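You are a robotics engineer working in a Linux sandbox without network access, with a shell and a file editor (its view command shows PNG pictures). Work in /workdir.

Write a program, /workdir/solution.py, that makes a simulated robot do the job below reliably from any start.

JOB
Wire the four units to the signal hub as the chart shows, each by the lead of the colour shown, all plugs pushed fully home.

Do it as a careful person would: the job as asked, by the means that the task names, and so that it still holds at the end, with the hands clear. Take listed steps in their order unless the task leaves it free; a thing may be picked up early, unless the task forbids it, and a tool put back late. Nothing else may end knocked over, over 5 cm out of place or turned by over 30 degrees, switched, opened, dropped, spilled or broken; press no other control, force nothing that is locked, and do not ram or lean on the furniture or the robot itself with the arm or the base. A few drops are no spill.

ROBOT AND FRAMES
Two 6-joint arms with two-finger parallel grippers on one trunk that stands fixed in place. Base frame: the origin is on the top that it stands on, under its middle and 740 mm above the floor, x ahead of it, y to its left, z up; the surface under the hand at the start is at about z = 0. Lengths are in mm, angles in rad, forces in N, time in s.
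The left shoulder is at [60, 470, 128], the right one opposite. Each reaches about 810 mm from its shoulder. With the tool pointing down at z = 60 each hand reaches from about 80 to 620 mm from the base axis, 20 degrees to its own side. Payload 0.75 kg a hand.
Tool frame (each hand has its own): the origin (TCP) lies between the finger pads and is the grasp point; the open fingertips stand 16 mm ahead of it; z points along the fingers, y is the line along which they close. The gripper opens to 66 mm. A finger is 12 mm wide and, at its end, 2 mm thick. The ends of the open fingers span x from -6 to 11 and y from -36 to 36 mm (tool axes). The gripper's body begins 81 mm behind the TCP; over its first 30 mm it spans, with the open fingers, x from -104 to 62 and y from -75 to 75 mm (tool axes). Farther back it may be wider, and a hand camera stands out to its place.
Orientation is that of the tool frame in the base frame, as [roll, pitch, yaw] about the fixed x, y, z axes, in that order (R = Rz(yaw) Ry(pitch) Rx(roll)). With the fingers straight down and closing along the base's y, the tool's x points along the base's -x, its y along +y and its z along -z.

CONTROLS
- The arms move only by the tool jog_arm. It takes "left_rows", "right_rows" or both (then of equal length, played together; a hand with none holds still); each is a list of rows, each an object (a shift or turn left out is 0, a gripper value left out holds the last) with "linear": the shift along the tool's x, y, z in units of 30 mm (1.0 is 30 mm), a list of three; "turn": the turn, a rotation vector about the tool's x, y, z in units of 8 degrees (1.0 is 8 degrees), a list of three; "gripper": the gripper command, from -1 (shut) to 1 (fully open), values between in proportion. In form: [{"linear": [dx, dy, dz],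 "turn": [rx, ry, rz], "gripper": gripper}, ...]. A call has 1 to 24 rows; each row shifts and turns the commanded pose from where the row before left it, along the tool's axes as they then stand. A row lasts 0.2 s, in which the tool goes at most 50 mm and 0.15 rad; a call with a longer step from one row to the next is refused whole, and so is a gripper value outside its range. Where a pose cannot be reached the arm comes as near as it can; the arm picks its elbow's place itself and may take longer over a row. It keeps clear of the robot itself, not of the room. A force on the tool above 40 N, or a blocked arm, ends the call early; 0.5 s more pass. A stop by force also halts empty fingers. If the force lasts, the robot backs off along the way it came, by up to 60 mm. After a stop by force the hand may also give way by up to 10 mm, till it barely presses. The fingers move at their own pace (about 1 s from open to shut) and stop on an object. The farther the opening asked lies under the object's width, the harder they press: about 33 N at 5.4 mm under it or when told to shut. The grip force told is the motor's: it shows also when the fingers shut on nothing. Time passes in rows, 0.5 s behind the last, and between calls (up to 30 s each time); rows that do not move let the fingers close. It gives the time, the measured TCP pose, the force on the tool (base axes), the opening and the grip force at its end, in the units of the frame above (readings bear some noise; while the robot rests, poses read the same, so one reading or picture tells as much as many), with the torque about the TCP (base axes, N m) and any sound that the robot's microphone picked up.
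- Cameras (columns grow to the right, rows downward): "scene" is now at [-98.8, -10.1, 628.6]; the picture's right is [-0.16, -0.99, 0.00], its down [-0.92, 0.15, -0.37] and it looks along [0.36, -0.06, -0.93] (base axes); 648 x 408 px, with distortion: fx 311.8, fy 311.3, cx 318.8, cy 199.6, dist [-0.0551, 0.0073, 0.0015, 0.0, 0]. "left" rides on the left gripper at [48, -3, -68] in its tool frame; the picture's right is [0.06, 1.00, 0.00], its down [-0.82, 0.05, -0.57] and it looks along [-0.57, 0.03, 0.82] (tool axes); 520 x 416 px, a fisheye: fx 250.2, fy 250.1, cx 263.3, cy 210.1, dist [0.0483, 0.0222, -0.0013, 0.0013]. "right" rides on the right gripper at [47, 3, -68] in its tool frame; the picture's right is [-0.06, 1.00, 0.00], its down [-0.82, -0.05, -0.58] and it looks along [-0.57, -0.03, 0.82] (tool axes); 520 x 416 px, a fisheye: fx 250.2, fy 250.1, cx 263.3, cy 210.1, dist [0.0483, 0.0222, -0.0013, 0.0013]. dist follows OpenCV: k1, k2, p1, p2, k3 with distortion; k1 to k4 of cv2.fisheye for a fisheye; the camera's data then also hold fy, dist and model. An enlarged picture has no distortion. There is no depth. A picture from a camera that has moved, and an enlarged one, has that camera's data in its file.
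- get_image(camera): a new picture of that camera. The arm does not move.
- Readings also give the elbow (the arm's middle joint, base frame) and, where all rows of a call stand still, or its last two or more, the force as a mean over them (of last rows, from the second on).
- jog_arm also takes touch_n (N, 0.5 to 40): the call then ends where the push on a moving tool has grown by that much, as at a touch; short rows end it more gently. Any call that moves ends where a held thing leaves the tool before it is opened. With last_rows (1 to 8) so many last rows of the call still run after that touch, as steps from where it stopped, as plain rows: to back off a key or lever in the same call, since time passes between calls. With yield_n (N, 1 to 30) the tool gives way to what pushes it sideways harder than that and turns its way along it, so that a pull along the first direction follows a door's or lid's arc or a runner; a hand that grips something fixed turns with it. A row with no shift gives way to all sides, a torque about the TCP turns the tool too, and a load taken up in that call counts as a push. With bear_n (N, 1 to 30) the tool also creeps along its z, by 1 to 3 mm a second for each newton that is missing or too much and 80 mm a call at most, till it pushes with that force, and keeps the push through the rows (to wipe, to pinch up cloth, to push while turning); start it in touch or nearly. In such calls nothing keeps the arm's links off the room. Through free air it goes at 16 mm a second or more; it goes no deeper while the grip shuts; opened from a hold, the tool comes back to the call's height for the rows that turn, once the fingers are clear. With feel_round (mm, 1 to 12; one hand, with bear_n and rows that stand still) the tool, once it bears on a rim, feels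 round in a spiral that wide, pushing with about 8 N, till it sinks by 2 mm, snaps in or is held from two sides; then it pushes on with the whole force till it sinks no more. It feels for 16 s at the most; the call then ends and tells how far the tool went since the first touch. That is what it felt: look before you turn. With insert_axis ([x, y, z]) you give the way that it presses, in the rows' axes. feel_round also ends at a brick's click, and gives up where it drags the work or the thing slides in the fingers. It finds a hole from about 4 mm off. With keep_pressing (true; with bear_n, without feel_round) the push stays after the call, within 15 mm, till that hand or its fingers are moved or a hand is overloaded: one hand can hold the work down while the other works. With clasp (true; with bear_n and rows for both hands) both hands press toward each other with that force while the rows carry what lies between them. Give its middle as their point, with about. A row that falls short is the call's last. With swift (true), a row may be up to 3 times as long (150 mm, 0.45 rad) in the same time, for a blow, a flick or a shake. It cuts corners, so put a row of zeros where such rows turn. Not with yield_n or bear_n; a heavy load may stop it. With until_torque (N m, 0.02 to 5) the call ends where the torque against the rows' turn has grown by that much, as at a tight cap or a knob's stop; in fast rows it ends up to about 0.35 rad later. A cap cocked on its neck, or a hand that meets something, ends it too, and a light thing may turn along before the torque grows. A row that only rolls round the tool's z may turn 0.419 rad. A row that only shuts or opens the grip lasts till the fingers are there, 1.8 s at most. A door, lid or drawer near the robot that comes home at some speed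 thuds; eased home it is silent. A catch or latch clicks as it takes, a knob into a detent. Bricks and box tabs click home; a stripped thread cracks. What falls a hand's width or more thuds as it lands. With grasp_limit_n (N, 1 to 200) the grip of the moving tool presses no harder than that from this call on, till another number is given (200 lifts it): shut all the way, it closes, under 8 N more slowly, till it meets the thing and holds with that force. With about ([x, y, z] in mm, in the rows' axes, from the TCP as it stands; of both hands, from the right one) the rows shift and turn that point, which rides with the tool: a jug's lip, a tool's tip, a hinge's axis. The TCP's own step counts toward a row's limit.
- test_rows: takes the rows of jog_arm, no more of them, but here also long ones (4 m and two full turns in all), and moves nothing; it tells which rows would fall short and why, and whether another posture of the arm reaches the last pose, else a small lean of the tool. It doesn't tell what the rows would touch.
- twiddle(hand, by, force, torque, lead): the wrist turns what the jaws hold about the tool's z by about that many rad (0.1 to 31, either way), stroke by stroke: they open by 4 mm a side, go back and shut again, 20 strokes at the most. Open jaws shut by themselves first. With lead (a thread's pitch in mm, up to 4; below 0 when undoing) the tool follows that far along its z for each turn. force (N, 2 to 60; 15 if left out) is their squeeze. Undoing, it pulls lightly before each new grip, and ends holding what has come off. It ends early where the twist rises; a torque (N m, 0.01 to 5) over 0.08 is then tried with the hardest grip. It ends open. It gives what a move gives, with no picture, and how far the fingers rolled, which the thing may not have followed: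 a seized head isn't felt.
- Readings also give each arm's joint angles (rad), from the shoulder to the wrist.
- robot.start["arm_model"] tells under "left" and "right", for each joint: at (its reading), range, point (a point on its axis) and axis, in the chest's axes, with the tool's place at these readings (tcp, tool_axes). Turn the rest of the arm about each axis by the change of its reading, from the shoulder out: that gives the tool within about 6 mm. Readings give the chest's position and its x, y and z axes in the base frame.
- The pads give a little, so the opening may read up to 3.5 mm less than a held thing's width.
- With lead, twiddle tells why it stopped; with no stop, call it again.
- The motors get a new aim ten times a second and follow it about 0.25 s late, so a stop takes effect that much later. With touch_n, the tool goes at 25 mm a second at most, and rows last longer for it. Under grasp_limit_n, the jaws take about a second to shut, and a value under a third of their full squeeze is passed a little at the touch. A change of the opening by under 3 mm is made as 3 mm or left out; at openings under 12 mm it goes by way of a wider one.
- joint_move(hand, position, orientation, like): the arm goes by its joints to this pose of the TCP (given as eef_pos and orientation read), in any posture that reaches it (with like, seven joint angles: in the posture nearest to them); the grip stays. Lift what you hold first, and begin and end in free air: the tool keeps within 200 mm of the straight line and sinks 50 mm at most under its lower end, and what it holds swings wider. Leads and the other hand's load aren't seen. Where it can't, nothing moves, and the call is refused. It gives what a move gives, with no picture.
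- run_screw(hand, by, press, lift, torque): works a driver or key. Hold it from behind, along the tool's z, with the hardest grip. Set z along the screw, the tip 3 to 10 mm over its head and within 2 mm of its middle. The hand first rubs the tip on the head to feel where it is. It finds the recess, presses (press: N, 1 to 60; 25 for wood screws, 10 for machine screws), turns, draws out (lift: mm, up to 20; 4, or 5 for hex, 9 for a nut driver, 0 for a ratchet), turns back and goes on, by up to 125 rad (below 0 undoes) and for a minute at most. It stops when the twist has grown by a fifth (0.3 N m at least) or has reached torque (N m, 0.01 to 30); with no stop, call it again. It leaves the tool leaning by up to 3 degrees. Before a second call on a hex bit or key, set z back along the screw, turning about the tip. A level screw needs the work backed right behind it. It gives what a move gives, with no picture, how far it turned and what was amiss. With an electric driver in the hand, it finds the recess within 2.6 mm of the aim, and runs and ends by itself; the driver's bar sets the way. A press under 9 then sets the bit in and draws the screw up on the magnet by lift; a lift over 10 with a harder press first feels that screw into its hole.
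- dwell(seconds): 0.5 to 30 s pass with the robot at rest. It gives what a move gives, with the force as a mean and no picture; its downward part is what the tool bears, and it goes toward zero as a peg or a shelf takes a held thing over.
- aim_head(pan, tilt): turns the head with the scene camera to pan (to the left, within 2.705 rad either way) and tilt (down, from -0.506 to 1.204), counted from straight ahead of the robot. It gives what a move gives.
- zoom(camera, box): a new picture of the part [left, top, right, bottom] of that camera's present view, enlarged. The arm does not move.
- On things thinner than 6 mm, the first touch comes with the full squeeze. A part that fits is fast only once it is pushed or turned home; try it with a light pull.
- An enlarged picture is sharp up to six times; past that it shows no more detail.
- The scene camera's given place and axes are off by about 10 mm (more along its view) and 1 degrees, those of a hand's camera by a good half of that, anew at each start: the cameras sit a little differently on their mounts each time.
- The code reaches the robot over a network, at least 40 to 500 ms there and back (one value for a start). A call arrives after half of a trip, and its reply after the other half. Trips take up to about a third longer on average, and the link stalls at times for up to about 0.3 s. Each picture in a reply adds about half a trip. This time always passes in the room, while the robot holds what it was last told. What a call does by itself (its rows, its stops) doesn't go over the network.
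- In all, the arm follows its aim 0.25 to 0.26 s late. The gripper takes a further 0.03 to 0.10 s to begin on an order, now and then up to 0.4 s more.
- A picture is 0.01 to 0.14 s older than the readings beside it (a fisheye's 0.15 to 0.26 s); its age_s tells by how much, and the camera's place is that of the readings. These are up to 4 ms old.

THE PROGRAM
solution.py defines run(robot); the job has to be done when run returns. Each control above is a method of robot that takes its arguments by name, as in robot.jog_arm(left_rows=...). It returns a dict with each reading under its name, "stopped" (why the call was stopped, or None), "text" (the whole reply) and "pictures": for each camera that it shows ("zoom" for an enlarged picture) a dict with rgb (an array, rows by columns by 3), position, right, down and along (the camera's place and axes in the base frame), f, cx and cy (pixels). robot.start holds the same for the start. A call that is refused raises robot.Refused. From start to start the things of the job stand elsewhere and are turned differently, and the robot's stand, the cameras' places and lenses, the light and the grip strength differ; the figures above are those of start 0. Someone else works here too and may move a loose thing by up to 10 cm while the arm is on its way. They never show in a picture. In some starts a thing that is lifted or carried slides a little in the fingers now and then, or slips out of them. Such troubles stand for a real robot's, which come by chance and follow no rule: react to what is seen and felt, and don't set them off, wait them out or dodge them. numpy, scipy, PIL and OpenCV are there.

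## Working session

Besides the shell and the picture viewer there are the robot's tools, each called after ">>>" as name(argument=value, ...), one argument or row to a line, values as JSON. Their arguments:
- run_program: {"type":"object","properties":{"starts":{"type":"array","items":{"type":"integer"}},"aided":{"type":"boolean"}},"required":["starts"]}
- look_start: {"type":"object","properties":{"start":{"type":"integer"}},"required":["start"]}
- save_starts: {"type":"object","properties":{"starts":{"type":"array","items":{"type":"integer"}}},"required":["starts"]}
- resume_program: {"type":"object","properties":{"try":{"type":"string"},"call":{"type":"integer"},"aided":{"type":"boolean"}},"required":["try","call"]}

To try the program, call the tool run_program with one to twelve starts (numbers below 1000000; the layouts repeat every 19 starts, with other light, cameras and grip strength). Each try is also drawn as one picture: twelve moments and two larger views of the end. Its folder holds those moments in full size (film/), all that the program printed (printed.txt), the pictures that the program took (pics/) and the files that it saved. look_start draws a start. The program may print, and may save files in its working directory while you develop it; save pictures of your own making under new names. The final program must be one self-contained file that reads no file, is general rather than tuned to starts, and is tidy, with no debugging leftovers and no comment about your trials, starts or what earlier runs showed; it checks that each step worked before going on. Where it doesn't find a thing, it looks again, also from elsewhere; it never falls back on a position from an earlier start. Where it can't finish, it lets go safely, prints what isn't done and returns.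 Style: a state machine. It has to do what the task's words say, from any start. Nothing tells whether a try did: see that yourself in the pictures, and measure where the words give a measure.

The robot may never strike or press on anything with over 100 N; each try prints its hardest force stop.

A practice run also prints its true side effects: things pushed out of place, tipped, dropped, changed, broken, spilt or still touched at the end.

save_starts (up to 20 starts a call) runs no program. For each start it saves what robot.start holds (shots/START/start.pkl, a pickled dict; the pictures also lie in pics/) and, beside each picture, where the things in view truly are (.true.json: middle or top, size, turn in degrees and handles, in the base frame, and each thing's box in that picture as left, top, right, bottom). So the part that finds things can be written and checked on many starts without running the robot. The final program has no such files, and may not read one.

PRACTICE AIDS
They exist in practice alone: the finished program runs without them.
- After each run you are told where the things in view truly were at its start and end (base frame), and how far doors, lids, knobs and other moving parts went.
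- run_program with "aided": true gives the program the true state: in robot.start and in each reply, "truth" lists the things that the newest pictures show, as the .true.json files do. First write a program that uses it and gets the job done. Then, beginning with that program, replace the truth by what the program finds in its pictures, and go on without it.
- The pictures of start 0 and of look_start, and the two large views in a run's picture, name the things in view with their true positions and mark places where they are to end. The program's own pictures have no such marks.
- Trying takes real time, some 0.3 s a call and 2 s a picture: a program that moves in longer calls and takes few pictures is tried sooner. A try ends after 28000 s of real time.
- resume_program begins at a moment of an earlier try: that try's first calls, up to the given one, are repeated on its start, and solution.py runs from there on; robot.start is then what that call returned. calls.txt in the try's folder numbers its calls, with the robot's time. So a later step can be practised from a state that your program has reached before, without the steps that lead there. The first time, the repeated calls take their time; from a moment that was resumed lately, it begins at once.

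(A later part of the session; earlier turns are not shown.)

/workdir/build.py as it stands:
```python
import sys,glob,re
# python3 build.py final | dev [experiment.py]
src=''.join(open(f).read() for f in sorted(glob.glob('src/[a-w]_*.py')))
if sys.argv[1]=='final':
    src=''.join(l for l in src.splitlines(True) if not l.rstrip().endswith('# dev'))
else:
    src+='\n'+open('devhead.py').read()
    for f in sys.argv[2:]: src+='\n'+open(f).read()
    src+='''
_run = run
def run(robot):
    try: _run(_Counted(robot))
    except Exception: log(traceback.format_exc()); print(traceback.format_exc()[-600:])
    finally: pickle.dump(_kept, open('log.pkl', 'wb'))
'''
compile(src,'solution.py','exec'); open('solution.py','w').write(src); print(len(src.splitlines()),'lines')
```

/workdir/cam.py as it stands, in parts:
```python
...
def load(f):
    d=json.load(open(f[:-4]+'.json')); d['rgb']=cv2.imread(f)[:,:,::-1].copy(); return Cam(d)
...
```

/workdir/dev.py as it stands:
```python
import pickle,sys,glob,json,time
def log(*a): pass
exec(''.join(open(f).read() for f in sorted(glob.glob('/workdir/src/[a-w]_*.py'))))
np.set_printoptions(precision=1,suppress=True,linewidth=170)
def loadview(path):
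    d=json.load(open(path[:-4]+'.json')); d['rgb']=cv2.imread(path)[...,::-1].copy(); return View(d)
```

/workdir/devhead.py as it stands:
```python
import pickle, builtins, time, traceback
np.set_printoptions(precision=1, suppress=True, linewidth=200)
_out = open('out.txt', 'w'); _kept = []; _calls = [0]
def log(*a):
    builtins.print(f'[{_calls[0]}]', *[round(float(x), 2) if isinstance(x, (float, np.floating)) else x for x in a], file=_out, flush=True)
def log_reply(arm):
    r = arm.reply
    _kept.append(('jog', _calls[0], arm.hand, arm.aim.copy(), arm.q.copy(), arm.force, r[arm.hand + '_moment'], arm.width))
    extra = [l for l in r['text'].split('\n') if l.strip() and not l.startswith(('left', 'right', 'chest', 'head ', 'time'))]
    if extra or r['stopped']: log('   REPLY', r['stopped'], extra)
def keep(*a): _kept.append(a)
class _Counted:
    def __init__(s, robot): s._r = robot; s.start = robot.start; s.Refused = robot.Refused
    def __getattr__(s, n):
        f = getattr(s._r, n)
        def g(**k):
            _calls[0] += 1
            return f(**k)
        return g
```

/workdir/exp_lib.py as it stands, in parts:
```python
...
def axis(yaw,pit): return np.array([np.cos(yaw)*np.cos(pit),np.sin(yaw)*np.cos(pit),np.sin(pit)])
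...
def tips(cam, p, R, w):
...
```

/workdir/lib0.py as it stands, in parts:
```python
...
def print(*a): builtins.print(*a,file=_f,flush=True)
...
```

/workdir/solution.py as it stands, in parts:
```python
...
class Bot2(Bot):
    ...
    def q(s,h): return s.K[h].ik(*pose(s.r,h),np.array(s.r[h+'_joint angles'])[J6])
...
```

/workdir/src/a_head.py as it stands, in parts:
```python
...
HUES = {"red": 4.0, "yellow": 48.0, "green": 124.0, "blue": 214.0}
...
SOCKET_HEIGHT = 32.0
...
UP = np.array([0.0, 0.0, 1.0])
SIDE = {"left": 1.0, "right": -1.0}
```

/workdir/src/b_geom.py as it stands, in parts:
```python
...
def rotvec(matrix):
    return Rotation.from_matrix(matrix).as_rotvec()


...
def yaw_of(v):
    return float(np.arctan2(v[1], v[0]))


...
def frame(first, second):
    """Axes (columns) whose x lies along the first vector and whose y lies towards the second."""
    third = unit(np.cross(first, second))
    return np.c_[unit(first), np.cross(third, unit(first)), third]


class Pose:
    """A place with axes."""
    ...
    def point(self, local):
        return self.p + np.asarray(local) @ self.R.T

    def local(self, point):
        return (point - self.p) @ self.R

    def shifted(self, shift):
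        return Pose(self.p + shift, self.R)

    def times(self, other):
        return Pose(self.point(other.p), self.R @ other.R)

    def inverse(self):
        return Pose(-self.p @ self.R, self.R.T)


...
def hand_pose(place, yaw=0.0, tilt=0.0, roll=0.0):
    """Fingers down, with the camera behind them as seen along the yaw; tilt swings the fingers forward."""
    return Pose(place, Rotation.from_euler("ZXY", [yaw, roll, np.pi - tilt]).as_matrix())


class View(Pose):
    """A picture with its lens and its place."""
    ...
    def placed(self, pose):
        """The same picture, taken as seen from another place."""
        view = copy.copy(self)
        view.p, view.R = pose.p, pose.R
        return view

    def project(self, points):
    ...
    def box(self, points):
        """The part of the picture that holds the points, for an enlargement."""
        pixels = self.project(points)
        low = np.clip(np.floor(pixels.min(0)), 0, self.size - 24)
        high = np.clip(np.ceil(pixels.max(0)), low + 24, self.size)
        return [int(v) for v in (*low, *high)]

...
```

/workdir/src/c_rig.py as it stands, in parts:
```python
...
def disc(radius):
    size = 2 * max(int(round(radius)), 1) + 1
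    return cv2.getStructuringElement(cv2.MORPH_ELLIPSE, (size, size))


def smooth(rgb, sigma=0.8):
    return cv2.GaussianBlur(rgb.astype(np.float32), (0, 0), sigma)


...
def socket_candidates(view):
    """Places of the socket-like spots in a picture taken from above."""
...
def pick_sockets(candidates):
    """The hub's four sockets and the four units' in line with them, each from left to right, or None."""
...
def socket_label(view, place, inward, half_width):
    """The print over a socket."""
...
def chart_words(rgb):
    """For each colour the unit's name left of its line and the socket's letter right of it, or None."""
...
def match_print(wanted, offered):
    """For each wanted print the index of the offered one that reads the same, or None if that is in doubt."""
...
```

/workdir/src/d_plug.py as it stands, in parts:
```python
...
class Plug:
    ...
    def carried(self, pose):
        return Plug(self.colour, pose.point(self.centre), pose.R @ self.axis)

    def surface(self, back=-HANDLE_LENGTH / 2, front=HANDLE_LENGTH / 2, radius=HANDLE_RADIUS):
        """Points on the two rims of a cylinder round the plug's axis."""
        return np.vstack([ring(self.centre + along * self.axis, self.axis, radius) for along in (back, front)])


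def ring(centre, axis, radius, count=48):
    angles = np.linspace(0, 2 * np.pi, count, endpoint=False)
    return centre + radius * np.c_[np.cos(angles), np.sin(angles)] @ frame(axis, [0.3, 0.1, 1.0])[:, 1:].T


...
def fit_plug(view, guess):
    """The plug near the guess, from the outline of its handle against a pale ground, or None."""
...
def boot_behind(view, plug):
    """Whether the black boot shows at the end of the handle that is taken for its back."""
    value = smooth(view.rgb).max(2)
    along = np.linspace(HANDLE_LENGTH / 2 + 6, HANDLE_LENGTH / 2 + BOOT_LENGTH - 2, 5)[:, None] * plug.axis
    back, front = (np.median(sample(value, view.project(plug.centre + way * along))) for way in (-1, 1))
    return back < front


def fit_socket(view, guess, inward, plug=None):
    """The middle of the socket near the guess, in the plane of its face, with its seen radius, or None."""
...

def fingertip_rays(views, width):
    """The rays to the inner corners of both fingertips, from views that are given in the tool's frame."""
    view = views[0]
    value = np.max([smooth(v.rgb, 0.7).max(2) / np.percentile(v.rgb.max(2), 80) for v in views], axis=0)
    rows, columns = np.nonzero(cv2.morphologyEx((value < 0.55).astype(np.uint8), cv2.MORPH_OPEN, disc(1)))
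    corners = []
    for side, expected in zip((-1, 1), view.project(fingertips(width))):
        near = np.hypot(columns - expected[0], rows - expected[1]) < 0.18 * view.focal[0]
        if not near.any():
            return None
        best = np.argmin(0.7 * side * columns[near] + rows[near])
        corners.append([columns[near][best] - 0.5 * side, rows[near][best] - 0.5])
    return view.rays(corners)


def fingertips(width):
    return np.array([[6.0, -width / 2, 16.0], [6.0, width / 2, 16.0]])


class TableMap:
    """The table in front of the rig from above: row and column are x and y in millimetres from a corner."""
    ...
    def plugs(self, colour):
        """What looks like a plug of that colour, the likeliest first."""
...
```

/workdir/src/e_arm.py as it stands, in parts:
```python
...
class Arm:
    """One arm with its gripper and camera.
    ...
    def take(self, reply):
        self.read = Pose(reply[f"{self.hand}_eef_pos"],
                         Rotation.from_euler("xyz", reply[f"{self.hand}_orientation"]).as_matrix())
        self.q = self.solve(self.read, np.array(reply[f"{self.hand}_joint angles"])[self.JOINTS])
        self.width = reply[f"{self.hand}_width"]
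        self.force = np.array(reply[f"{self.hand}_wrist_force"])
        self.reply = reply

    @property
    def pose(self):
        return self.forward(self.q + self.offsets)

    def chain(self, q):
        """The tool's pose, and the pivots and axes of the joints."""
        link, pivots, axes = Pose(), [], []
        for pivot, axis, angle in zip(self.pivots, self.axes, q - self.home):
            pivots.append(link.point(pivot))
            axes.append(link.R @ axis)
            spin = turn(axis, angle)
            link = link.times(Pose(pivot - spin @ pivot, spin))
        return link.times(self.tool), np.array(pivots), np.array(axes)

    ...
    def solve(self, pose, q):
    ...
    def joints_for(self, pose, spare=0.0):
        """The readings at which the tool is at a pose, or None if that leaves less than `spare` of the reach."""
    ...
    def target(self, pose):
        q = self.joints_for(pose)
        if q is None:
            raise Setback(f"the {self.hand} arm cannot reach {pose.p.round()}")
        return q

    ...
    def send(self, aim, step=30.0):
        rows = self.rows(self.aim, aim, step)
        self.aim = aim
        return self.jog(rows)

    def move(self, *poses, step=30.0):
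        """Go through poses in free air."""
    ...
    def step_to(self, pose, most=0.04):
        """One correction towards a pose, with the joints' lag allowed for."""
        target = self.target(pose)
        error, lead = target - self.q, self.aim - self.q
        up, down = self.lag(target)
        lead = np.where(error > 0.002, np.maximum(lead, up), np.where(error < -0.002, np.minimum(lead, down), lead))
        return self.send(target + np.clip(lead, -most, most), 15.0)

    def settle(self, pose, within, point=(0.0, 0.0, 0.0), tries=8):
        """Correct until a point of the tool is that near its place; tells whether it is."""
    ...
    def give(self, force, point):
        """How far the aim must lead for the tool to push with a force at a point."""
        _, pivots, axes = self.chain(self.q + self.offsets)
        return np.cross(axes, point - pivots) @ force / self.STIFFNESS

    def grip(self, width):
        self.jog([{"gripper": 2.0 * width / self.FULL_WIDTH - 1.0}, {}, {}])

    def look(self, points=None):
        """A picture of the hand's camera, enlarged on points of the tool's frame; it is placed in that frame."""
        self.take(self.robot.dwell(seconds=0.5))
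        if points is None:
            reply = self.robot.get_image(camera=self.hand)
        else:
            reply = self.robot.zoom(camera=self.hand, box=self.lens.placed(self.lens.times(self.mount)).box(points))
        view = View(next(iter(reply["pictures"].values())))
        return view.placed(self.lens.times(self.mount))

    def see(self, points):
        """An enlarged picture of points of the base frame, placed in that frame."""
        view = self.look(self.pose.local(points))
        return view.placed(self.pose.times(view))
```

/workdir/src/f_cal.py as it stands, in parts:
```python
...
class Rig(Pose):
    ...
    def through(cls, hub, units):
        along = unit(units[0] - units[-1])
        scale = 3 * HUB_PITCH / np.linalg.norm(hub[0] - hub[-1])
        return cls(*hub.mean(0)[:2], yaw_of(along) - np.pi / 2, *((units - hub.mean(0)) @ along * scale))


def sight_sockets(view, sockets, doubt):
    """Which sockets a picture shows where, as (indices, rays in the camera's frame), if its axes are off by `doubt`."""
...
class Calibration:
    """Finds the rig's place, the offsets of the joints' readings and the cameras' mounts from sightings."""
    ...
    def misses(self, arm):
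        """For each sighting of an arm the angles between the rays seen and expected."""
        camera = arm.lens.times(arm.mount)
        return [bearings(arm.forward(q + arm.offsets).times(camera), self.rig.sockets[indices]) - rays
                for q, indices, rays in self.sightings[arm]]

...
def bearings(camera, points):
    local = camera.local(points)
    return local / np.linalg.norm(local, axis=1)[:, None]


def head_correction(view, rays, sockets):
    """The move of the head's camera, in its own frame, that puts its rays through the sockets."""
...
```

```bash
cd /workdir; cat > src/h_job.py <<'E'


# ---------------------------------------------------------------- the job

TILT = np.radians(22.0)
HOLD = np.array([0.5, 0.0, 12.0])  # where the middle of a held handle lies in the tool's frame
HEAD_AIMS = [(0.0, 0.98), (0.0, 0.85), (0.15, 1.05), (-0.15, 0.92)]

# Where a hand looks at the sockets from: before the faces, to its own side, height, yaw to that side, tilt (degrees).
CALIBRATION_VIEWS = [(150, 110, 125, -22, 28), (140, 60, 115, 0, 30), (150, 210, 135, -45, 15), (160, 270, 110, 0, 30),
                     (130, 350, 95, -35, 22), (70, 335, 80, 0, 22), (70, 205, 80, 0, 22), (120, 170, 85, 25, 22),
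                     (110, 80, 80, -25, 22), (80, 30, 80, 0, 22)]


def holding_pose(plug, tilt=TILT, roll=0.0, skew=0.0):
    """The pose of the tool that holds a plug."""
    axes = frame(plug.axis, np.cross(UP, plug.axis)) @ hand_pose(np.zeros(3), skew, tilt, roll).R
    return Pose(plug.centre - axes @ HOLD, axes)


def pose_putting(held, tip, axis):
    """The pose of the tool at which a held plug has its tip at a place and points along an axis."""
    axes = frame(axis, np.cross(UP, axis)) @ frame(held.axis, [0.0, 1.0, 0.0]).T
    return Pose(tip - axes @ held.tip, axes)


class Job:
    def __init__(self, robot):
        self.robot = robot
        self.arms = [Arm(robot, hand) for hand in SIDE]
        self.head = None
        self.head_fix = Pose()

    # ---- looking with the head

    def park(self, arm):
        arm.move(hand_pose([230.0, arm.side * 430.0, 280.0]), step=40.0)

    def aim_head(self, pan, tilt):
        self.robot.aim_head(pan=pan, tilt=tilt)
        self.robot.dwell(seconds=0.5)
        self.head = View(self.robot.get_image(camera="scene")["pictures"]["scene"])

    def head_view(self, points):
        """An enlarged picture of these points from the head."""
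        place = self.head.times(self.head_fix)
        reply = self.robot.zoom(camera="scene", box=self.head.placed(place).box(points))
        return View(reply["pictures"]["zoom"]).placed(place)

    def read_rig(self):
        """The sockets as the head sees them, and for each colour the two that the chart joins; or None."""
        tiles = [[[x, y + dy, SOCKET_HEIGHT] for x in (250, 510) for dy in (-180, 180)] for y in (-300, 0, 300)]
        found = pick_sockets([place for tile in tiles for place in socket_candidates(self.head_view(tile))])
        if found is None:
            return None
        sockets, rig = np.vstack(found), Rig.through(*found)
        labels = []
        for index, place in enumerate(sockets):
            view = self.head_view([place + rig.R @ [0, y, z] for y in (-50, 50) for z in (-10, 35)])
            labels.append(socket_label(view, place, rig.inward, 14 if index < 4 else 40))
        for half, far in ((290, 190), (380, 290)):
            chart = rig.point([[x, y, z] for y in (-half, half) for x, z in ((90, 10), (far, 230))])
            words = chart_words(self.head_view(chart).rgb)
            if words is not None:
                units = match_print([name for name, _ in words.values()], labels[4:])
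                ports = match_print([letter for _, letter in words.values()], labels[:4])
                if units is not None and ports is not None:
                    return sockets, rig, {colour: (port, 4 + box) for colour, port, box in zip(words, ports, units)}
        return None

    def map_table(self):
        tiles = [[[x, y, 0.0] for x in (20, self.rig.p[0] + 20) for y in ys] for ys in ((-420, 20), (-20, 420))]
        return TableMap([self.head_view(tile) for tile in tiles], self.rig)

    # ---- states

    def survey(self):
        for arm in self.arms:
            self.park(arm)
        for pan, tilt in HEAD_AIMS:
            self.aim_head(pan, tilt)
            reading = self.read_rig()
            if reading is not None:
                self.head_sockets, self.rig, self.chart = reading
                log("rig", self.rig.figures, self.chart)  # dev
                return self.calibrate
        return None

    def calibrate(self):
        calibration = Calibration(self.arms, self.rig)
        for arm in self.arms:
            fingers = []
            for back, side, height, yaw, tilt in CALIBRATION_VIEWS:
                rig = calibration.rig
                pose = hand_pose(rig.point([-back, arm.side * side, height]), rig.yaw + arm.side * np.radians(yaw),
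                                 np.radians(tilt))
                if arm.joints_for(pose) is None:
                    continue
                arm.move(pose)
                view = arm.look()
                known = len(calibration.sightings[arm]) > 0
                indices, rays = sight_sockets(view.placed(arm.pose.times(view)), rig.sockets, 0.1 if known else 0.25)
                keep("cal", arm.hand, view, arm.q.copy(), indices, rays)  # dev
                if len(indices) >= (1 if known else 4):
                    calibration.sightings[arm].append((arm.q, indices, rays))
                    calibration.fit()
                if len(fingers) < 3:
                    fingers.append(arm.look([[6.0, y, z] for y in (-50, 50) for z in (-10, 40)]))
            rays = fingertip_rays(fingers, arm.FULL_WIDTH)
            calibration.tips[arm] = rays @ fingers[0].R
            calibration.fit()
            self.park(arm)
        for arm in self.arms:  # dev
            log("cal", arm.hand, arm.offsets * 1e3, arm.mount.p, rotvec(arm.mount.R) * 1e3, [(len(m), round(float(np.abs(m).max()) * 1e3, 1)) for m in calibration.misses(arm)])  # dev
        self.rig = calibration.rig
        self.head_fix = head_correction(self.head, bearings(self.head, self.head_sockets), self.rig.sockets)
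        log("rig", self.rig.figures, np.degrees(self.rig.yaw), "head", self.head_fix.p, rotvec(self.head_fix.R) * 1e3)  # dev
        return None
E
python3 - <<'E'
s=open('/workdir/src/e_arm.py').read()
s=s.replace('''    def look(self, points=None):
        """A picture of the hand's camera, enlarged on points of the tool's frame; it is placed in that frame."""
        self.take(self.robot.dwell(seconds=0.5))
        if points is None:
            reply = self.robot.get_image(camera=self.hand)
        else:
            reply = self.robot.zoom(camera=self.hand, box=self.lens.placed(self.lens.times(self.mount)).box(points))
        view = View(next(iter(reply["pictures"].values())))
        return view.placed(self.lens.times(self.mount))

    def see(self, points):
        """An enlarged picture of points of the base frame, placed in that frame."""
        view = self.look(self.pose.local(points))
        return view.placed(self.pose.times(view))
''','''    def picture(self, box=None):
        """A picture of the hand's camera at rest, enlarged on a box if one is given."""
        self.take(self.robot.dwell(seconds=0.5))
        reply = self.robot.get_image(camera=self.hand) if box is None else self.robot.zoom(camera=self.hand, box=box)
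        return View(next(iter(reply["pictures"].values()))).placed(self.camera)

    def look(self, points):
        """An enlarged picture of some points."""
        return self.picture(self.lens.placed(self.camera).box(points))
''')
s=s.replace('''    def chain(self, q):''','''    @property
    def camera(self):
        return self.pose.times(self.lens).times(self.mount)

    def chain(self, q):''')
open('/workdir/src/e_arm.py','w').write(s)
s=open('/workdir/src/h_job.py').read()
s=s.replace("view = arm.look()","view = arm.picture()").replace("sight_sockets(view.placed(arm.pose.times(view)), rig","sight_sockets(view, rig")
s=s.replace('''            fingers = []
''','''            fingers = []
            finger_box = arm.lens.box([[6.0, y, z] for y in (-50, 50) for z in (-10, 40)])
''')
s=s.replace("fingers.append(arm.look([[6.0, y, z] for y in (-50, 50) for z in (-10, 40)]))","fingers.append(arm.picture(finger_box).placed(arm.lens))")
s=s.replace("rays @ fingers[0].R","rays @ arm.lens.R")
open('/workdir/src/h_job.py','w').write(s)
E
cat > x1.py <<'E'
def run(robot):
    job=Job(robot); job.survey(); t=time.process_time(); job.calibrate(); log('cpu',time.process_time()-t)
    M=job.map_table(); keep('map',M.rgb)
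    for c in HUES:
        for p in M.plugs(c): keep('plug',c,p.centre,p.axis)
    a=job.arms[0]
    far=hand_pose([330,-250,200]); rows=[{'linear':[0,-1.3,0]}]*18
    a.take(robot.jog_arm(left_rows=rows)); log_reply(a); log(a.read.p, a.reply['text'][:0])
    a.take(robot.jog_arm(left_rows=[{'linear':[0,1,0]}]*3)); log_reply(a); log(a.read.p)
    a.take(robot.jog_arm(left_rows=[{'linear':[0,1,0]}]*10)); log_reply(a); log(a.read.p)
E
python3 build.py dev x1.py
```

```text
992 lines
```

>>> run_program(
  starts=[0,2,15],
)

```text
start 0: the program crashed; ended at 111 s after 96 calls; force stops 0; side effects: none; picture: runs/014_start0/film.png
truly, at the start (base frame, mm): yellow jack lead middle [112.0, -227.0, 3.0]; yellow jack plug middle [92.0, -68.0, 8.0], turned 9.0 degrees; yellow jack plug middle [136.0, -68.0, 8.0], turned 4.0 degrees; red jack lead middle [109.0, 231.0, 3.0]; red jack plug middle [73.0, 74.0, 8.0], turned 171.0 degrees; red jack plug middle [117.0, 70.0, 8.0], turned -1.0 degrees; blue jack lead middle [272.0, -205.0, 3.0]; blue jack plug middle [218.0, -61.0, 8.0], turned -158.0 degrees; blue jack plug middle [258.0, -42.0, 8.0], turned 175.0 degrees; green jack lead middle [183.0, 240.0, 3.0]; green jack plug middle [170.0, 80.0, 8.0], turned 171.0 degrees; green jack plug middle [214.0, 82.0, 8.0], turned 6.0 degrees; wiring chart middle [496.0, -45.0, 133.0], turned -87.0 degrees
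truly, at the end (base frame, mm): yellow jack lead middle [112.0, -227.0, 3.0]; yellow jack plug middle [92.0, -68.0, 8.0], turned 9.0 degrees; yellow jack plug middle [136.0, -68.0, 8.0], turned 4.0 degrees; red jack lead middle [109.0, 231.0, 3.0]; red jack plug middle [73.0, 74.0, 8.0], turned 171.0 degrees; red jack plug middle [117.0, 70.0, 8.0], turned -1.0 degrees; blue jack lead middle [272.0, -205.0, 3.0]; blue jack plug middle [218.0, -61.0, 8.0], turned -158.0 degrees; blue jack plug middle [258.0, -42.0, 8.0], turned 175.0 degrees; green jack lead middle [183.0, 240.0, 3.0]; green jack plug middle [170.0, 80.0, 8.0], turned 171.0 degrees; green jack plug middle [214.0, 82.0, 8.0], turned 6.0 degrees; output hub middle [200.0, 625.0, 25.0], turned -90.0 degrees; three-armed cover middle [321.0, 680.0, 9.0], turned -90.0 degrees; lobed disc middle [200.0, 726.0, 9.0], turned -73.0 degrees
Traceback (most recent call last):
  File "solution.py", line 992, in run
    finally: pickle.dump(_kept, open('log.pkl', 'wb'))
             ~~~~~~~~~~~^^^^^^^^^^^^^^^^^^^^^^^^^^^^^^
_pickle.PicklingError: Can't pickle <class '<run_path>.View'>: import of module '<run_path>' failed

start 2: the program crashed; ended at 109 s after 96 calls; force stops 0; side effects: none; picture: runs/014_start2/film.png
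truly, at the start (base frame, mm): yellow jack lead middle [97.0, -169.0, 3.0]; yellow jack plug middle [144.0, -15.0, 8.0], turned -14.0 degrees; yellow jack plug middle [184.0, -34.0, 8.0], turned -19.0 degrees; red jack lead middle [242.0, 214.0, 5.0]; red jack plug middle [139.0, 96.0, 7.0], turned -28.0 degrees; red jack plug middle [172.0, 65.0, 7.0], turned -33.0 degrees; blue jack lead middle [361.0, -180.0, 3.0]; blue jack plug middle [283.0, -49.0, 8.0], turned -146.0 degrees; blue jack plug middle [318.0, -23.0, 8.0], turned 176.0 degrees; green jack lead middle [219.0, 211.0, 4.0]; green jack plug middle [280.0, 63.0, 7.0], turned 29.0 degrees; green jack plug middle [320.0, 85.0, 7.0], turned 31.0 degrees; wiring chart middle [600.0, -11.0, 133.0], turned -91.0 degrees
truly, at the end (base frame, mm): yellow jack lead middle [97.0, -169.0, 3.0]; yellow jack plug middle [144.0, -15.0, 8.0], turned -14.0 degrees; yellow jack plug middle [184.0, -34.0, 8.0], turned -19.0 degrees; red jack lead middle [242.0, 214.0, 5.0]; red jack plug middle [139.0, 96.0, 7.0], turned -28.0 degrees; red jack plug middle [172.0, 65.0, 7.0], turned -33.0 degrees; blue jack lead middle [361.0, -180.0, 3.0]; blue jack plug middle [283.0, -49.0, 8.0], turned -146.0 degrees; blue jack plug middle [318.0, -23.0, 8.0], turned 176.0 degrees; green jack lead middle [219.0, 211.0, 4.0]; green jack plug middle [280.0, 63.0, 7.0], turned 29.0 degrees; green jack plug middle [320.0, 85.0, 7.0], turned 31.0 degrees; output hub middle [300.0, 625.0, 25.0], turned -90.0 degrees; large bearing middle [215.0, 670.0, 5.0], turned 180.0 degrees; lobed disc middle [300.0, 726.0, 9.0], turned -73.0 degrees; three-armed cover middle [421.0, 680.0, 9.0], turned -90.0 degrees
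Traceback (most recent call last):
  File "solution.py", line 992, in run
    finally: pickle.dump(_kept, open('log.pkl', 'wb'))
             ~~~~~~~~~~~^^^^^^^^^^^^^^^^^^^^^^^^^^^^^^
_pickle.PicklingError: Can't pickle <class '<run_path>.View'>: import of module '<run_path>' failed

start 15: the program crashed; ended at 107 s after 96 calls; force stops 0; side effects: none; picture: runs/014_start15/film.png
truly, at the start (base frame, mm): yellow jack lead middle [251.0, -158.0, 3.0]; yellow jack plug middle [141.0, -41.0, 8.0], turned 154.0 degrees; yellow jack plug middle [176.0, -16.0, 8.0], turned 41.0 degrees; red jack lead middle [239.0, 288.0, 3.0]; red jack plug middle [184.0, 137.0, 8.0], turned 164.0 degrees; red jack plug middle [227.0, 127.0, 8.0], turned -8.0 degrees; blue jack lead middle [335.0, -273.0, 4.0]; blue jack plug middle [310.0, -113.0, 8.0], turned -81.0 degrees; blue jack plug middle [357.0, -114.0, 8.0], turned 173.0 degrees; green jack lead middle [362.0, 299.0, 27.0]; green jack plug middle [289.0, 162.0, 7.0], turned 160.0 degrees; green jack plug middle [332.0, 148.0, 8.0], turned -15.0 degrees; wiring chart middle [600.0, 12.0, 133.0], turned -93.0 degrees
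truly, at the end (base frame, mm): yellow jack lead middle [251.0, -158.0, 3.0]; yellow jack plug middle [141.0, -41.0, 8.0], turned 154.0 degrees; yellow jack plug middle [176.0, -16.0, 8.0], turned 41.0 degrees; red jack lead middle [239.0, 288.0, 3.0]; red jack plug middle [184.0, 137.0, 8.0], turned 164.0 degrees; red jack plug middle [227.0, 127.0, 8.0], turned -8.0 degrees; blue jack lead middle [335.0, -273.0, 4.0]; blue jack plug middle [310.0, -113.0, 8.0], turned -81.0 degrees; blue jack plug middle [357.0, -114.0, 8.0], turned 173.0 degrees; green jack lead middle [362.0, 299.0, 27.0]; green jack plug middle [289.0, 162.0, 7.0], turned 160.0 degrees; green jack plug middle [332.0, 148.0, 8.0], turned -15.0 degrees; output hub middle [300.0, 625.0, 25.0], turned -90.0 degrees; large bearing middle [215.0, 670.0, 5.0], turned 180.0 degrees; lobed disc middle [300.0, 726.0, 9.0], turned -73.0 degrees; three-armed cover middle [421.0, 680.0, 9.0], turned -90.0 degrees
Traceback (most recent call last):
  File "solution.py", line 992, in run
    finally: pickle.dump(_kept, open('log.pkl', 'wb'))
             ~~~~~~~~~~~^^^^^^^^^^^^^^^^^^^^^^^^^^^^^^
_pickle.PicklingError: Can't pickle <class '<run_path>.View'>: import of module '<run_path>' failed
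```

```bash
cd /workdir; python3 - <<'E'
s=open('devhead.py').read()
s=s.replace("def keep(*a): _kept.append(a)","def keep(*a): _kept.append((a[0], _calls[0]) + tuple(dict(vars(x), _cls=type(x).__name__) if isinstance(x, (Pose, Plug)) else x for x in a[1:]))")
open('devhead.py','w').write(s)
s=open('dev.py').read()
s+='''
def revive(x):
    if isinstance(x,dict) and '_cls' in x:
        o=object.__new__(globals()[x['_cls']]); o.__dict__.update(x); return o
    return x
def kept(run,tag=None):
    return [tuple(revive(x) for x in e) for e in pickle.load(open(glob.glob(f'/workdir/runs/{run}')[0]+'/log.pkl','rb')) if tag is None or e[0]==tag]
'''
open('dev.py','w').write(s)
E
for s in 0 2 15; do cut -c1-330 runs/014_start$s/out.txt | grep -v "^ *File\|^ *\^" | head -$([ $s = 0 ] && echo 20 || echo 9); done
```

```text
[17] rig [ 322.3    9.8   -0.   334.2  204.7 -205.3 -335.8] {'yellow': (np.int64(1), np.int64(4)), 'red': (np.int64(3), np.int64(5)), 'blue': (np.int64(0), np.int64(6)), 'green': (np.int64(2), np.int64(7))}
[91] cal left [-38.4  23.1 -17.2  30.7  12.7  44.3] [-13.    5.3  -9.9] [-6.7 -0.1 39.1] [(4, 2.8), (2, 5.6), (2, 4.3), (1, 32.2), (1, 4.6), (3, 20.9), (4, 16.0), (3, 16.4)]
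[91] cal right [ -4.8  10.4   9.9  -4.4 -16.6  69.2] [-2.9  7.4 -3.5] [  3.5  25.5 -14.5] [(4, 2.3), (4, 5.6), (2, 5.4), (2, 2.2), (2, 1.2), (1, 3.0), (2, 0.9), (3, 6.1), (5, 6.1), (4, 1.6)]
[91] rig [ 306.7   13.3   -0.   339.6  201.9 -205.1 -334.8] -0.08 head [ 9.8  4.  -9.5] [-12.1 -18.1  -5.9]
[91] cpu 5.47
[93] plugs red [(1.4, [75.0, 76.0], -93), (1.4, [119.0, 72.0], -93)]
[93] plugs yellow [(1.4, [138.0, -84.0], 90), (1.4, [94.0, -84.0], 90)]
[93] plugs green [(1.4, [214.0, 85.0], -87), (1.39, [170.0, 82.0], -90)]
[93] plugs blue [(1.4, [263.0, -58.0], 114), (1.39, [223.0, -76.0], 116)]
[94] [196.4 -10.3 267.6] 
[95] [201.9  78.1 263.6]
[96] [221.  377.8 274.7]
[17] rig [ 385.     1.3    0.   331.8  203.9 -206.2 -338.3] {'yellow': (np.int64(1), np.int64(4)), 'red': (np.int64(3), np.int64(5)), 'blue': (np.int64(0), np.int64(6)), 'green': (np.int64(2), np.int64(7))}
[91] cal left [  1.5   1.6  -3.5   2.  -34.   16.6] [-1.7 -7.6  1.6] [ -7.6  21.4 -38.4] [(4, 1.4), (5, 2.7), (4, 1.7), (6, 1.5), (2, 2.1), (2, 3.4), (4, 2.7), (4, 1.4), (5, 1.8), (5, 2.5)]
[91] cal right [ 24.3  -2.2  11.1 -34.4 -71.5 -35.5] [-3.1  1.1  3.1] [ -0.9 -14.6  28. ] [(5, 2.4), (4, 4.8), (4, 1.6), (3, 2.7), (3, 2.5), (1, 3.8), (2, 2.7), (3, 3.4), (5, 2.7), (3, 2.9)]
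[91] rig [ 412.    20.7    0.   335.   205.4 -205.8 -335.3] 0.17 head [-7.  -5.7  6.6] [ 20.6 -16.3   7.6]
[91] cpu 5.32
[93] plugs red [(1.4, [183.0, 74.0], -121), (1.4, [149.0, 104.0], -118)]
[93] plugs yellow [(1.4, [186.0, -41.0], 67), (1.4, [146.0, -23.0], 65), (0.87, [96.0, 376.0], -178), (0.82, [130.0, 460.0], -134), (0.78, [32.0, 376.0], 172)]
[93] plugs green [(1.4, [322.0, 92.0], -59), (1.39, [282.0, 71.0], -59)]
[93] plugs blue [(1.38, [295.0, -56.0], 126), (1.37, [330.0, -30.0], 129)]
[17] rig [ 409.5   18.1   -0.   334.9  205.  -205.  -335.2] {'yellow': (np.int64(1), np.int64(4)), 'red': (np.int64(3), np.int64(5)), 'blue': (np.int64(0), np.int64(6)), 'green': (np.int64(2), np.int64(7))}
[91] cal left [ 43.5   8.6   5.3 -67.3 -49.7  -9.3] [0.6 1.2 2.4] [-5.   1.1 -0.4] [(5, 2.5), (3, 2.0), (5, 1.3), (4, 1.0), (3, 16.9), (1, 3.8), (3, 1.4), (4, 4.7), (5, 2.9), (4, 3.4)]
[91] cal right [-10.   -0.7   1.7   6.6  29.1 -60.4] [ 5.8  1.8 -0.5] [  0.4 -32.9  35.1] [(5, 1.9), (3, 2.1), (4, 1.8), (4, 1.8), (2, 1.7), (1, 1.6), (2, 2.8), (3, 1.2), (4, 2.0), (3, 2.1)]
[91] rig [ 403.7   14.3   -0.   335.4  205.6 -205.3 -334.7] -0.93 head [-1.   0.8 17.5] [-3.2  4.7 12.9]
[91] cpu 4.98
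[93] plugs red [(1.4, [228.0, 133.0], -103), (1.4, [186.0, 143.0], -103)]
[93] plugs yellow [(1.4, [179.0, -25.0], 126), (1.4, [144.0, -50.0], 124)]
[93] plugs green [(1.4, [336.0, 152.0], -110), (1.39, [292.0, 167.0], -110)]
[93] plugs blue [(1.4, [353.0, -128.0], 90), (1.4, [307.0, -126.0], 93)]
```

```bash
cd /workdir; cat > t8.py <<'E'
exec(open('dev.py').read())
class R_: pass
def load(run):
    s=int(run.split('start')[1]); r=R_(); r.start=pickle.load(open(f'shots/{s}/start.pkl','rb')); arms=[Arm(r,h) for h in SIDE]
    D={a:dict(views=[],fing=[]) for a in arms}; cur=None
    for f in sorted(glob.glob(f'runs/{run}/pics/*.png'))[3:]:
        v=loadview(f); name=f.split('_')[-1][:-4]
        if name in SIDE:
            cur=arms[name=='right']; T=v.times(cur.lens.inverse()); D[cur]['views'].append((v,cur.joints_for(T),f))
        elif name=='zoom' and v.size[0]==520: D[cur]['fing'].append(v.placed(cur.lens))
    return arms,D
if __name__=='__main__':
  ims=[]
  for run in('014_start0','014_start2','014_start15'):
    arms,D=load(run)
    for a in arms:
        F=D[a]['fing']; rays=fingertip_rays(F,66); px=F[0].project(F[0].p+rays*100)
        A=sum(np.eye(3)-np.outer(d,d) for d in rays); b=sum((np.eye(3)-np.outer(d,d))@p for d,p in zip(rays,fingertips(66))); cp=np.linalg.solve(A,b)
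        print(run,a.hand,cp-a.lens.p,(bearings(Pose(cp),fingertips(66))-rays).ravel()*1e3)
        im=np.max([v.rgb for v in F],0).copy()
        for p in px: cv2.circle(im,p.round().astype(int),6,(255,0,255),1)
        for p in F[0].project(fingertips(66)): cv2.circle(im,p.round().astype(int),3,(0,255,0),1)
        ims.append(im[150:370])
  cv2.imwrite('tmp/m.png',np.vstack([np.hstack(ims[i:i+2]) for i in(0,2,4)])[...,::-1])
E
python3 t8.py
```

```text
014_start0 left [  0.5 -12.  -22.2] [ 38.8  -6.   15.1 -35.7   5.5 -15.5]
014_start0 right [  5.8  -8.6 -31.4] [-10.9  -0.5  -4.5  10.7   0.5   4.3]
014_start2 left [ 2.5  3.8 -3.3] [-72.2 -21.7 -40.3  75.9  22.   34.3]
014_start2 right [-0.5 -6.  -2.3] [ 11.6  -0.5   5.4 -11.3   0.5  -5.4]
014_start15 left [-2.9  0.9  1.4] [-0.2 -0.  -0.1  0.2  0.   0.1]
014_start15 right [ 15.1  -8.2 -36.1] [ 29.6  -4.3  13.4 -28.7   4.2 -14.1]
```

View /workdir/tmp/m.png

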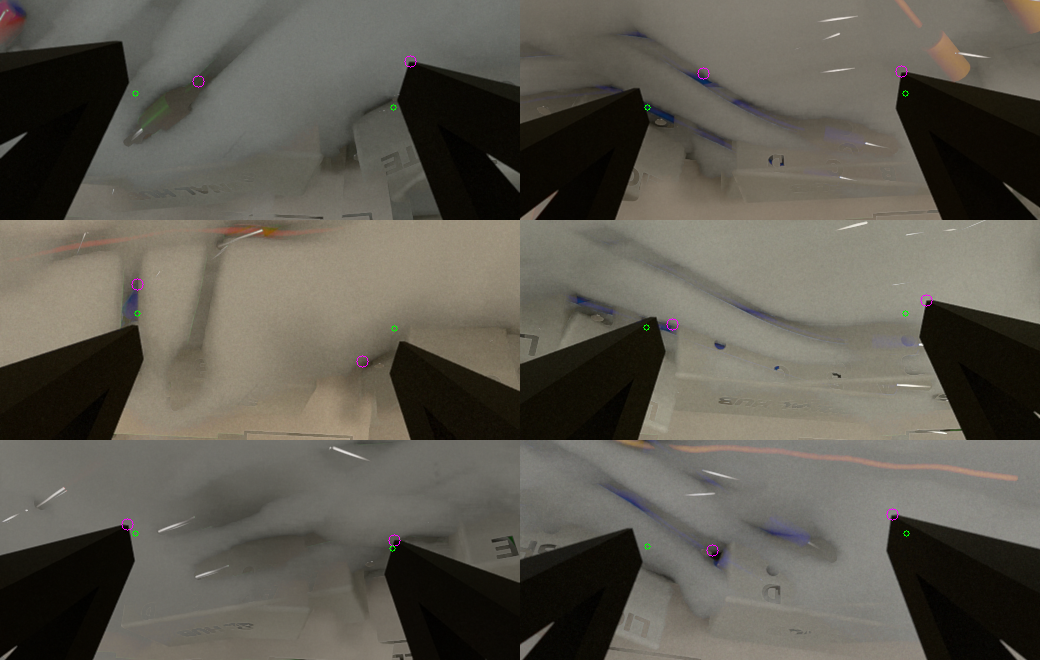

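```bash
cd /workdir; python3 - <<'E'
s=open('src/d_plug.py').read()
old=s[s.index("def fingertip_rays"):s.index("def fingertips(")]
new='''def fingertip_rays(views, width):
    """The rays to the inner corners of both fingertips, from views in the tool's frame with differing grounds."""
    view = views[0]
    value = np.max([smooth(v.rgb, 0.7).max(2) / np.percentile(v.rgb.max(2), 80) for v in views], axis=0)
    black = (value < 0.5).astype(np.uint8)
    _, labels = cv2.connectedComponents(cv2.morphologyEx(black, cv2.MORPH_OPEN, disc(3)))
    corners = []
    for side in (-1, 1):
        inside = view.project([[3.0, side * (width / 2 + 5.0), z] for z in np.linspace(-25, 10, 8)])
        votes = np.bincount(labels[tuple(np.clip(inside, 0, view.size - 1).astype(int).T[::-1])], minlength=2)[1:]
        finger = black & cv2.dilate((labels == votes.argmax() + 1).astype(np.uint8), disc(3))
        rows, columns = np.nonzero(finger)
        if not votes.any() or len(rows) == 0:
            return None
        best = np.argmin(0.7 * side * columns + rows)
        corners.append([columns[best] - 0.5 * side, rows[best] - 0.5])
    return view.rays(corners)


'''
s=s.replace(old,new); open('src/d_plug.py','w').write(s)
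E
python3 t8.py
cat > t9.py <<'E'
exec(open('t8.py').read().split("if __name__")[0])
for run,fig in(('014_start0',[322.3,9.8,0,334.2,204.7,-205.3,-335.8]),('014_start2',[385,1.3,0,331.8,203.9,-206.2,-338.3]),('014_start15',[409.5,18.1,0,334.9,205,-205,-335.2])):
    arms,D=load(run); C=Calibration(arms,Rig(*fig))
    for a in arms:
        for v,q,f in D[a]['views']:
            a.q=q; known=len(C.sightings[a])>0
            i,r=sight_sockets(v.placed(a.camera),C.rig.sockets,0.1 if known else 0.25)
            if len(i)>=(1 if known else 4): C.sightings[a].append((q,i,r)); C.fit()
        C.tips[a]=fingertip_rays(D[a]['fing'],66)@a.lens.R; C.fit()
    print(run,C.rig.figures,np.degrees(C.rig.yaw).round(2))
    for a in arms: print('  ',a.offsets*1e3,a.mount.p,rotvec(a.mount.R)*1e3,[(len(m),round(float(np.abs(m).max())*1e3,1)) for m in C.misses(a)])
E
python3 t9.py
```

```text
014_start0 left [-13.6   0.4   2.8] [-4.4 -0.1 -1.5  4.4  0.1  1.5]
014_start0 right [-4.7  1.2 -2.1] [ 0.2 -0.   0.1 -0.3  0.  -0.1]
014_start2 left [10.3  3.7 -5.9] [-27.8  -3.3 -16.5  28.6   3.4  15.8]
014_start2 right [-3.8 -4.   2.1] [ 1.3 -0.   0.6 -1.3  0.  -0.6]
014_start15 left [-3.1  1.1  1.7] [-0.1 -0.  -0.   0.1  0.   0. ]
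014_start15 right [-4.2  3.5 -2.2] [-2.7 -0.  -1.2  2.9  0.   1.2]
014_start0 [ 305.3   19.2    0.   334.6  205.2 -205.3 -334.8] 0.14
   [-9.1  2.5  6.4 23.1 -1.1 10.2] [-1.   9.1  9.9] [ -5.5   9.  -10. ] [(4, 0.7), (2, 0.7), (2, 0.6), (1, 0.6), (1, 0.3), (3, 4.1), (4, 1.8), (3, 1.6)]
   [  6.8   4.6   7.2  -7.1 -15.7  46.8] [0.9 5.3 0.8] [3.9 5.2 2.1] [(4, 1.2), (4, 0.7), (2, 2.7), (2, 1.6), (2, 2.0), (1, 0.7), (2, 0.6), (3, 3.9), (5, 1.5), (4, 0.5)]
014_start2 [ 412.8   21.7    0.   334.9  205.3 -205.9 -335.6] 0.25
   [ -0.    2.4  -5.9   1.9 -31.7  15.7] [-1.6 -7.8  1.7] [ -6.6  20.7 -40. ] [(4, 1.1), (5, 1.8), (4, 1.8), (6, 0.8), (2, 1.3), (2, 2.9), (4, 1.6), (4, 0.9), (5, 2.2), (5, 1.7)]
   [ 24.7  -2.1  11.9 -34.6 -74.5  -6.3] [-3.6  2.2  4. ] [ 2.3 -2.1  3.6] [(5, 4.0), (4, 2.9), (4, 1.5), (3, 1.6), (3, 3.8), (1, 3.8), (2, 1.5), (3, 6.9), (5, 2.4), (3, 4.3)]
014_start15 [ 405.7   15.6   -0.   335.4  205.5 -205.5 -335. ] -0.81
   [ 39.4   9.7   2.7 -66.6 -47.   -9.6] [1.  1.2 2.7] [-5.  -1.3 -0.7] [(5, 2.6), (3, 1.4), (5, 1.2), (4, 1.1), (3, 17.0), (1, 2.5), (3, 1.4), (4, 3.4), (5, 2.1), (4, 2.6)]
   [-8.   0.7  6.1  2.9 21.9 -2.8] [4.6 5.  0.6] [  6.4  -5.9 -10.6] [(5, 3.3), (3, 2.0), (4, 1.9), (4, 2.4), (2, 2.7), (1, 1.5), (2, 0.6), (3, 6.9), (4, 1.8), (3, 2.4)]
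```

```bash
cd /workdir; python3 - <<'E'
s=open('src/h_job.py').read()
s=s.replace("            for back, side, height, yaw, tilt in CALIBRATION_VIEWS:","            for count, (back, side, height, yaw, tilt) in enumerate(CALIBRATION_VIEWS):")
s=s.replace("                if len(fingers) < 3:\n","                if count % 2 == 0:\n")
s=s.replace("            fingers = []\n","").replace("for z in (-10, 40)])\n","for z in (-10, 40)])\n            fingers = [arm.picture(finger_box).placed(arm.lens)]\n")
s=s.replace('''                keep("cal", arm.hand, view, arm.q.copy(), indices, rays)  # dev\n''','')
open('src/h_job.py','w').write(s)
s=open('devhead.py').read()
s=s.replace("""not l.startswith(('left', 'right', 'chest', 'head ', 'time'))""","""not l.startswith(('left_', 'right_', 'chest', 'head ', 'time')) and 'joints allow' not in l""")
open('devhead.py','w').write(s)
E
cat > x2.py <<'E'
OPEN=28.0
def lying(arm,guess):
    view=arm.look(guess.surface(-40,46,18)); plug=fit_plug(view,guess); keep('lying',view,guess)
    log('lying',plug.centre,np.degrees(yaw_of(plug.axis)),np.degrees(plug.axis[2]),boot_behind(view,plug),'was',guess.centre); return plug
def heldplug(arm,held,extra=None):
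    guess=held.carried(arm.pose); pts=guess.surface(-24,50,12)
    view=arm.look(pts if extra is None else np.vstack([pts,extra])); plug=fit_plug(view,guess); keep('held',view,guess)
    if plug is None: log('no fit'); return view,held
    held=plug.carried(arm.pose.inverse()); log('held',held.centre,held.tip); return view,held
def pick(job,arm,plug):
    hold=holding_pose(plug)
    arm.grip(OPEN)
    arm.move(hold.shifted(130*UP-15*plug.axis),hold.shifted(45*UP-15*plug.axis))
    plug=lying(arm,plug); arm.settle(holding_pose(plug).shifted(20*UP),2.0)
    plug=lying(arm,plug); hold=holding_pose(plug); arm.settle(hold.shifted(8*UP),1.5); arm.settle(hold,[2,2,1.0],tries=4)
    arm.grip(0.0); log('grip',arm.width)
    arm.move(hold.shifted(60*UP))
    return heldplug(arm,plug.carried(hold.inverse()))[1]
def insert(job,arm,held,k):
    rig=job.rig; n=rig.inward; S=rig.sockets[k]
    at=lambda d,up=0: pose_putting(held,S+d*n+up*UP,n)
    rel=lambda: (arm.pose.point(held.tip)-S)@rig.R
    arm.move(at(-70,45),at(-25,5))
    for d,tol in((-16,1.5),(-6,1.0)):
        arm.settle(at(d),tol,held.tip)
        view,held=heldplug(arm,held,ring(S,n,9)); keep('socket',view,S,n,held.carried(arm.pose))
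        c,r=fit_socket(view,S,n,held.carried(arm.pose)); log('socket moved',(c-S)@rig.R,r); S=c
    arm.settle(at(-2),[1.0,0.6,0.6],held.tip,10)
    for d in(1,4,7,10):
        arm.step_to(at(d),0.03); log('step',d,rel(),arm.force,(arm.aim-arm.q)*1e3)
    lead=arm.aim-arm.q
    if rel()[0]<3:
        view,held=heldplug(arm,held,ring(S,n,9)); keep('miss',view,S,n,held.carried(arm.pose)); return
    F=0
    for i in range(16):
        d=rel()[0]
        arm.send(arm.target(at(min(d+4,31)))+lead+arm.give(F*n,arm.pose.point(held.centre)),3.0); log('push',F,rel(),arm.force,np.degrees(rotvec(arm.pose.R@at(0).R.T)))
        if rel()[0]-d<1.5: F+=4
        if F>32 or arm.reply['stopped']: break
    heldplug(arm,held)
    arm.send(arm.q+lead*.5,3.0); log('relaxed',rel(),arm.force)
    view,held=heldplug(arm,held); log('depth',rel())
    arm.grip(26.0); view,held=heldplug(arm,held); log('open depth',rel())
    p=held.carried(arm.pose); arm.move(arm.pose.shifted(40*UP-10*n)); p=lying(arm,p); log('after',(p.tip-S)@rig.R)
    arm.move(arm.pose.shifted(80*UP-60*n))
def run(robot):
    job=Job(robot); job.survey(); job.calibrate()
    for arm,colour,k in((job.arms[1],'blue',6),(job.arms[0],'red',5)):
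        M=job.map_table(); P=M.plugs(colour)[:2]; plug=min(P,key=lambda p:p.centre[0]) if colour=='blue' else max(P,key=lambda p:p.centre[0])
        held=pick(job,arm,plug); insert(job,arm,held,k); job.park(arm)
    job.map_table()
E
python3 build.py dev x2.py
```

```text
1036 lines
```

>>> run_program(
  starts=[2],
)

```text
start 2: the program ran to its end; ended at 119 s after 109 calls; force stops 0; side effects: none; picture: runs/015_start2/film.png
truly, at the start (base frame, mm): yellow jack lead middle [97.0, -169.0, 3.0]; yellow jack plug middle [144.0, -15.0, 8.0], turned -14.0 degrees; yellow jack plug middle [184.0, -34.0, 8.0], turned -19.0 degrees; red jack lead middle [242.0, 214.0, 5.0]; red jack plug middle [139.0, 96.0, 7.0], turned -28.0 degrees; red jack plug middle [172.0, 65.0, 7.0], turned -33.0 degrees; blue jack lead middle [361.0, -180.0, 3.0]; blue jack plug middle [283.0, -49.0, 8.0], turned -146.0 degrees; blue jack plug middle [318.0, -23.0, 8.0], turned 176.0 degrees; green jack lead middle [219.0, 211.0, 4.0]; green jack plug middle [280.0, 63.0, 7.0], turned 29.0 degrees; green jack plug middle [320.0, 85.0, 7.0], turned 31.0 degrees; wiring chart middle [600.0, -11.0, 133.0], turned -91.0 degrees
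truly, at the end (base frame, mm): yellow jack lead middle [97.0, -169.0, 3.0]; yellow jack plug middle [144.0, -15.0, 8.0], turned -14.0 degrees; yellow jack plug middle [184.0, -34.0, 8.0], turned -19.0 degrees; red jack lead middle [242.0, 214.0, 5.0]; red jack plug middle [139.0, 96.0, 7.0], turned -28.0 degrees; red jack plug middle [172.0, 65.0, 7.0], turned -33.0 degrees; blue jack lead middle [361.0, -180.0, 3.0]; blue jack plug middle [283.0, -49.0, 8.0], turned -146.0 degrees; blue jack plug middle [318.0, -23.0, 8.0], turned 176.0 degrees; green jack lead middle [219.0, 211.0, 4.0]; green jack plug middle [280.0, 63.0, 7.0], turned 29.0 degrees; green jack plug middle [320.0, 85.0, 7.0], turned 31.0 degrees; wiring chart middle [600.0, -11.0, 133.0], turned -91.0 degrees; output hub middle [300.0, 625.0, 25.0], turned -90.0 degrees; large bearing middle [215.0, 670.0, 5.0], turned 180.0 degrees; lobed disc middle [300.0, 726.0, 9.0], turned -73.0 degrees
last):
  File "solution.py", line 1034, in run
    try: _run(_Counted(robot))
         ~~~~^^^^^^^^^^^^^^^^^
  File "solution.py", line 1029, in run
    held=pick(job,arm,plug); insert(job,arm,held,k); job.park(arm)
  File "solution.py", line 993, in pick
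    plug=lying(arm,plug); arm.settle(holding_pose(plug).shifted(20*UP),2.0)
  File "solution.py", line 983, in lying
    log('lying',plug.centre,np.degrees(yaw_of(plug.axis)),np.degrees(plug.axis[2]),boot_behind(view,plug),'was',guess.centre); return plug
                ^^^^^^^^^^^
AttributeError: 'NoneType' object has no attribute 'centre'
```

```bash
cd /workdir; cut -c1-200 runs/015_start2/out.txt | grep -v "plugs\| fit "
```

```text
[17] rig [ 385.2    1.3    0.   331.9  203.9 -206.2 -338.3] {'yellow': (np.int64(1), np.int64(4)), 'red': (np.int64(3), np.int64(5)), 'blue': (np.int64(0), np.int64(6)), 'green': (np.int64(2), np.int6
[103] cal left [  0.8   2.9   4.1  -0.6 -42.8  61.4] [-1.1 -4.2  1.7] [-6.3  2.9 -6. ] [(4, 2.8), (4, 1.0), (4, 1.0), (6, 1.4), (2, 1.9), (1, 4.6), (4, 1.4), (4, 5.9), (5, 2.7), (5, 1.5)]
[103] cal right [ 22.5   0.7   8.5 -34.6 -72.1  -7.1] [-3.7  2.   4. ] [-0.1 -0.8  3.9] [(5, 2.3), (5, 2.7), (4, 2.8), (4, 1.6), (2, 1.6), (1, 1.9), (2, 2.8), (3, 5.2), (5, 1.7), (3, 2.0)]
[103] rig [ 414.    20.9    0.   335.2  205.8 -205.7 -335.3] 0.26 head [-6.  -6.   7.6] [ 22.3 -17.7   6.3]
[109] Traceback (most recent call last):
  File "solution.py", line 1034, in run
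    try: _run(_Counted(robot))
         ~~~~^^^^^^^^^^^^^^^^^
  File "solution.py", line 1029, in run
    held=pick(job,arm,plug); insert(job,arm,held,k); job.park(arm)
  File "solution.py", line 993, in pick
    plug=lying(arm,plug); arm.settle(holding_pose(plug).shifted(20*UP),2.0)
  File "solution.py", line 983, in lying
    log('lying',plug.centre,np.degrees(yaw_of(plug.axis)),np.degrees(plug.axis[2]),boot_behind(view,plug),'was',guess.centre); return plug
                ^^^^^^^^^^^
AttributeError: 'NoneType' object has no attribute 'centre'
```

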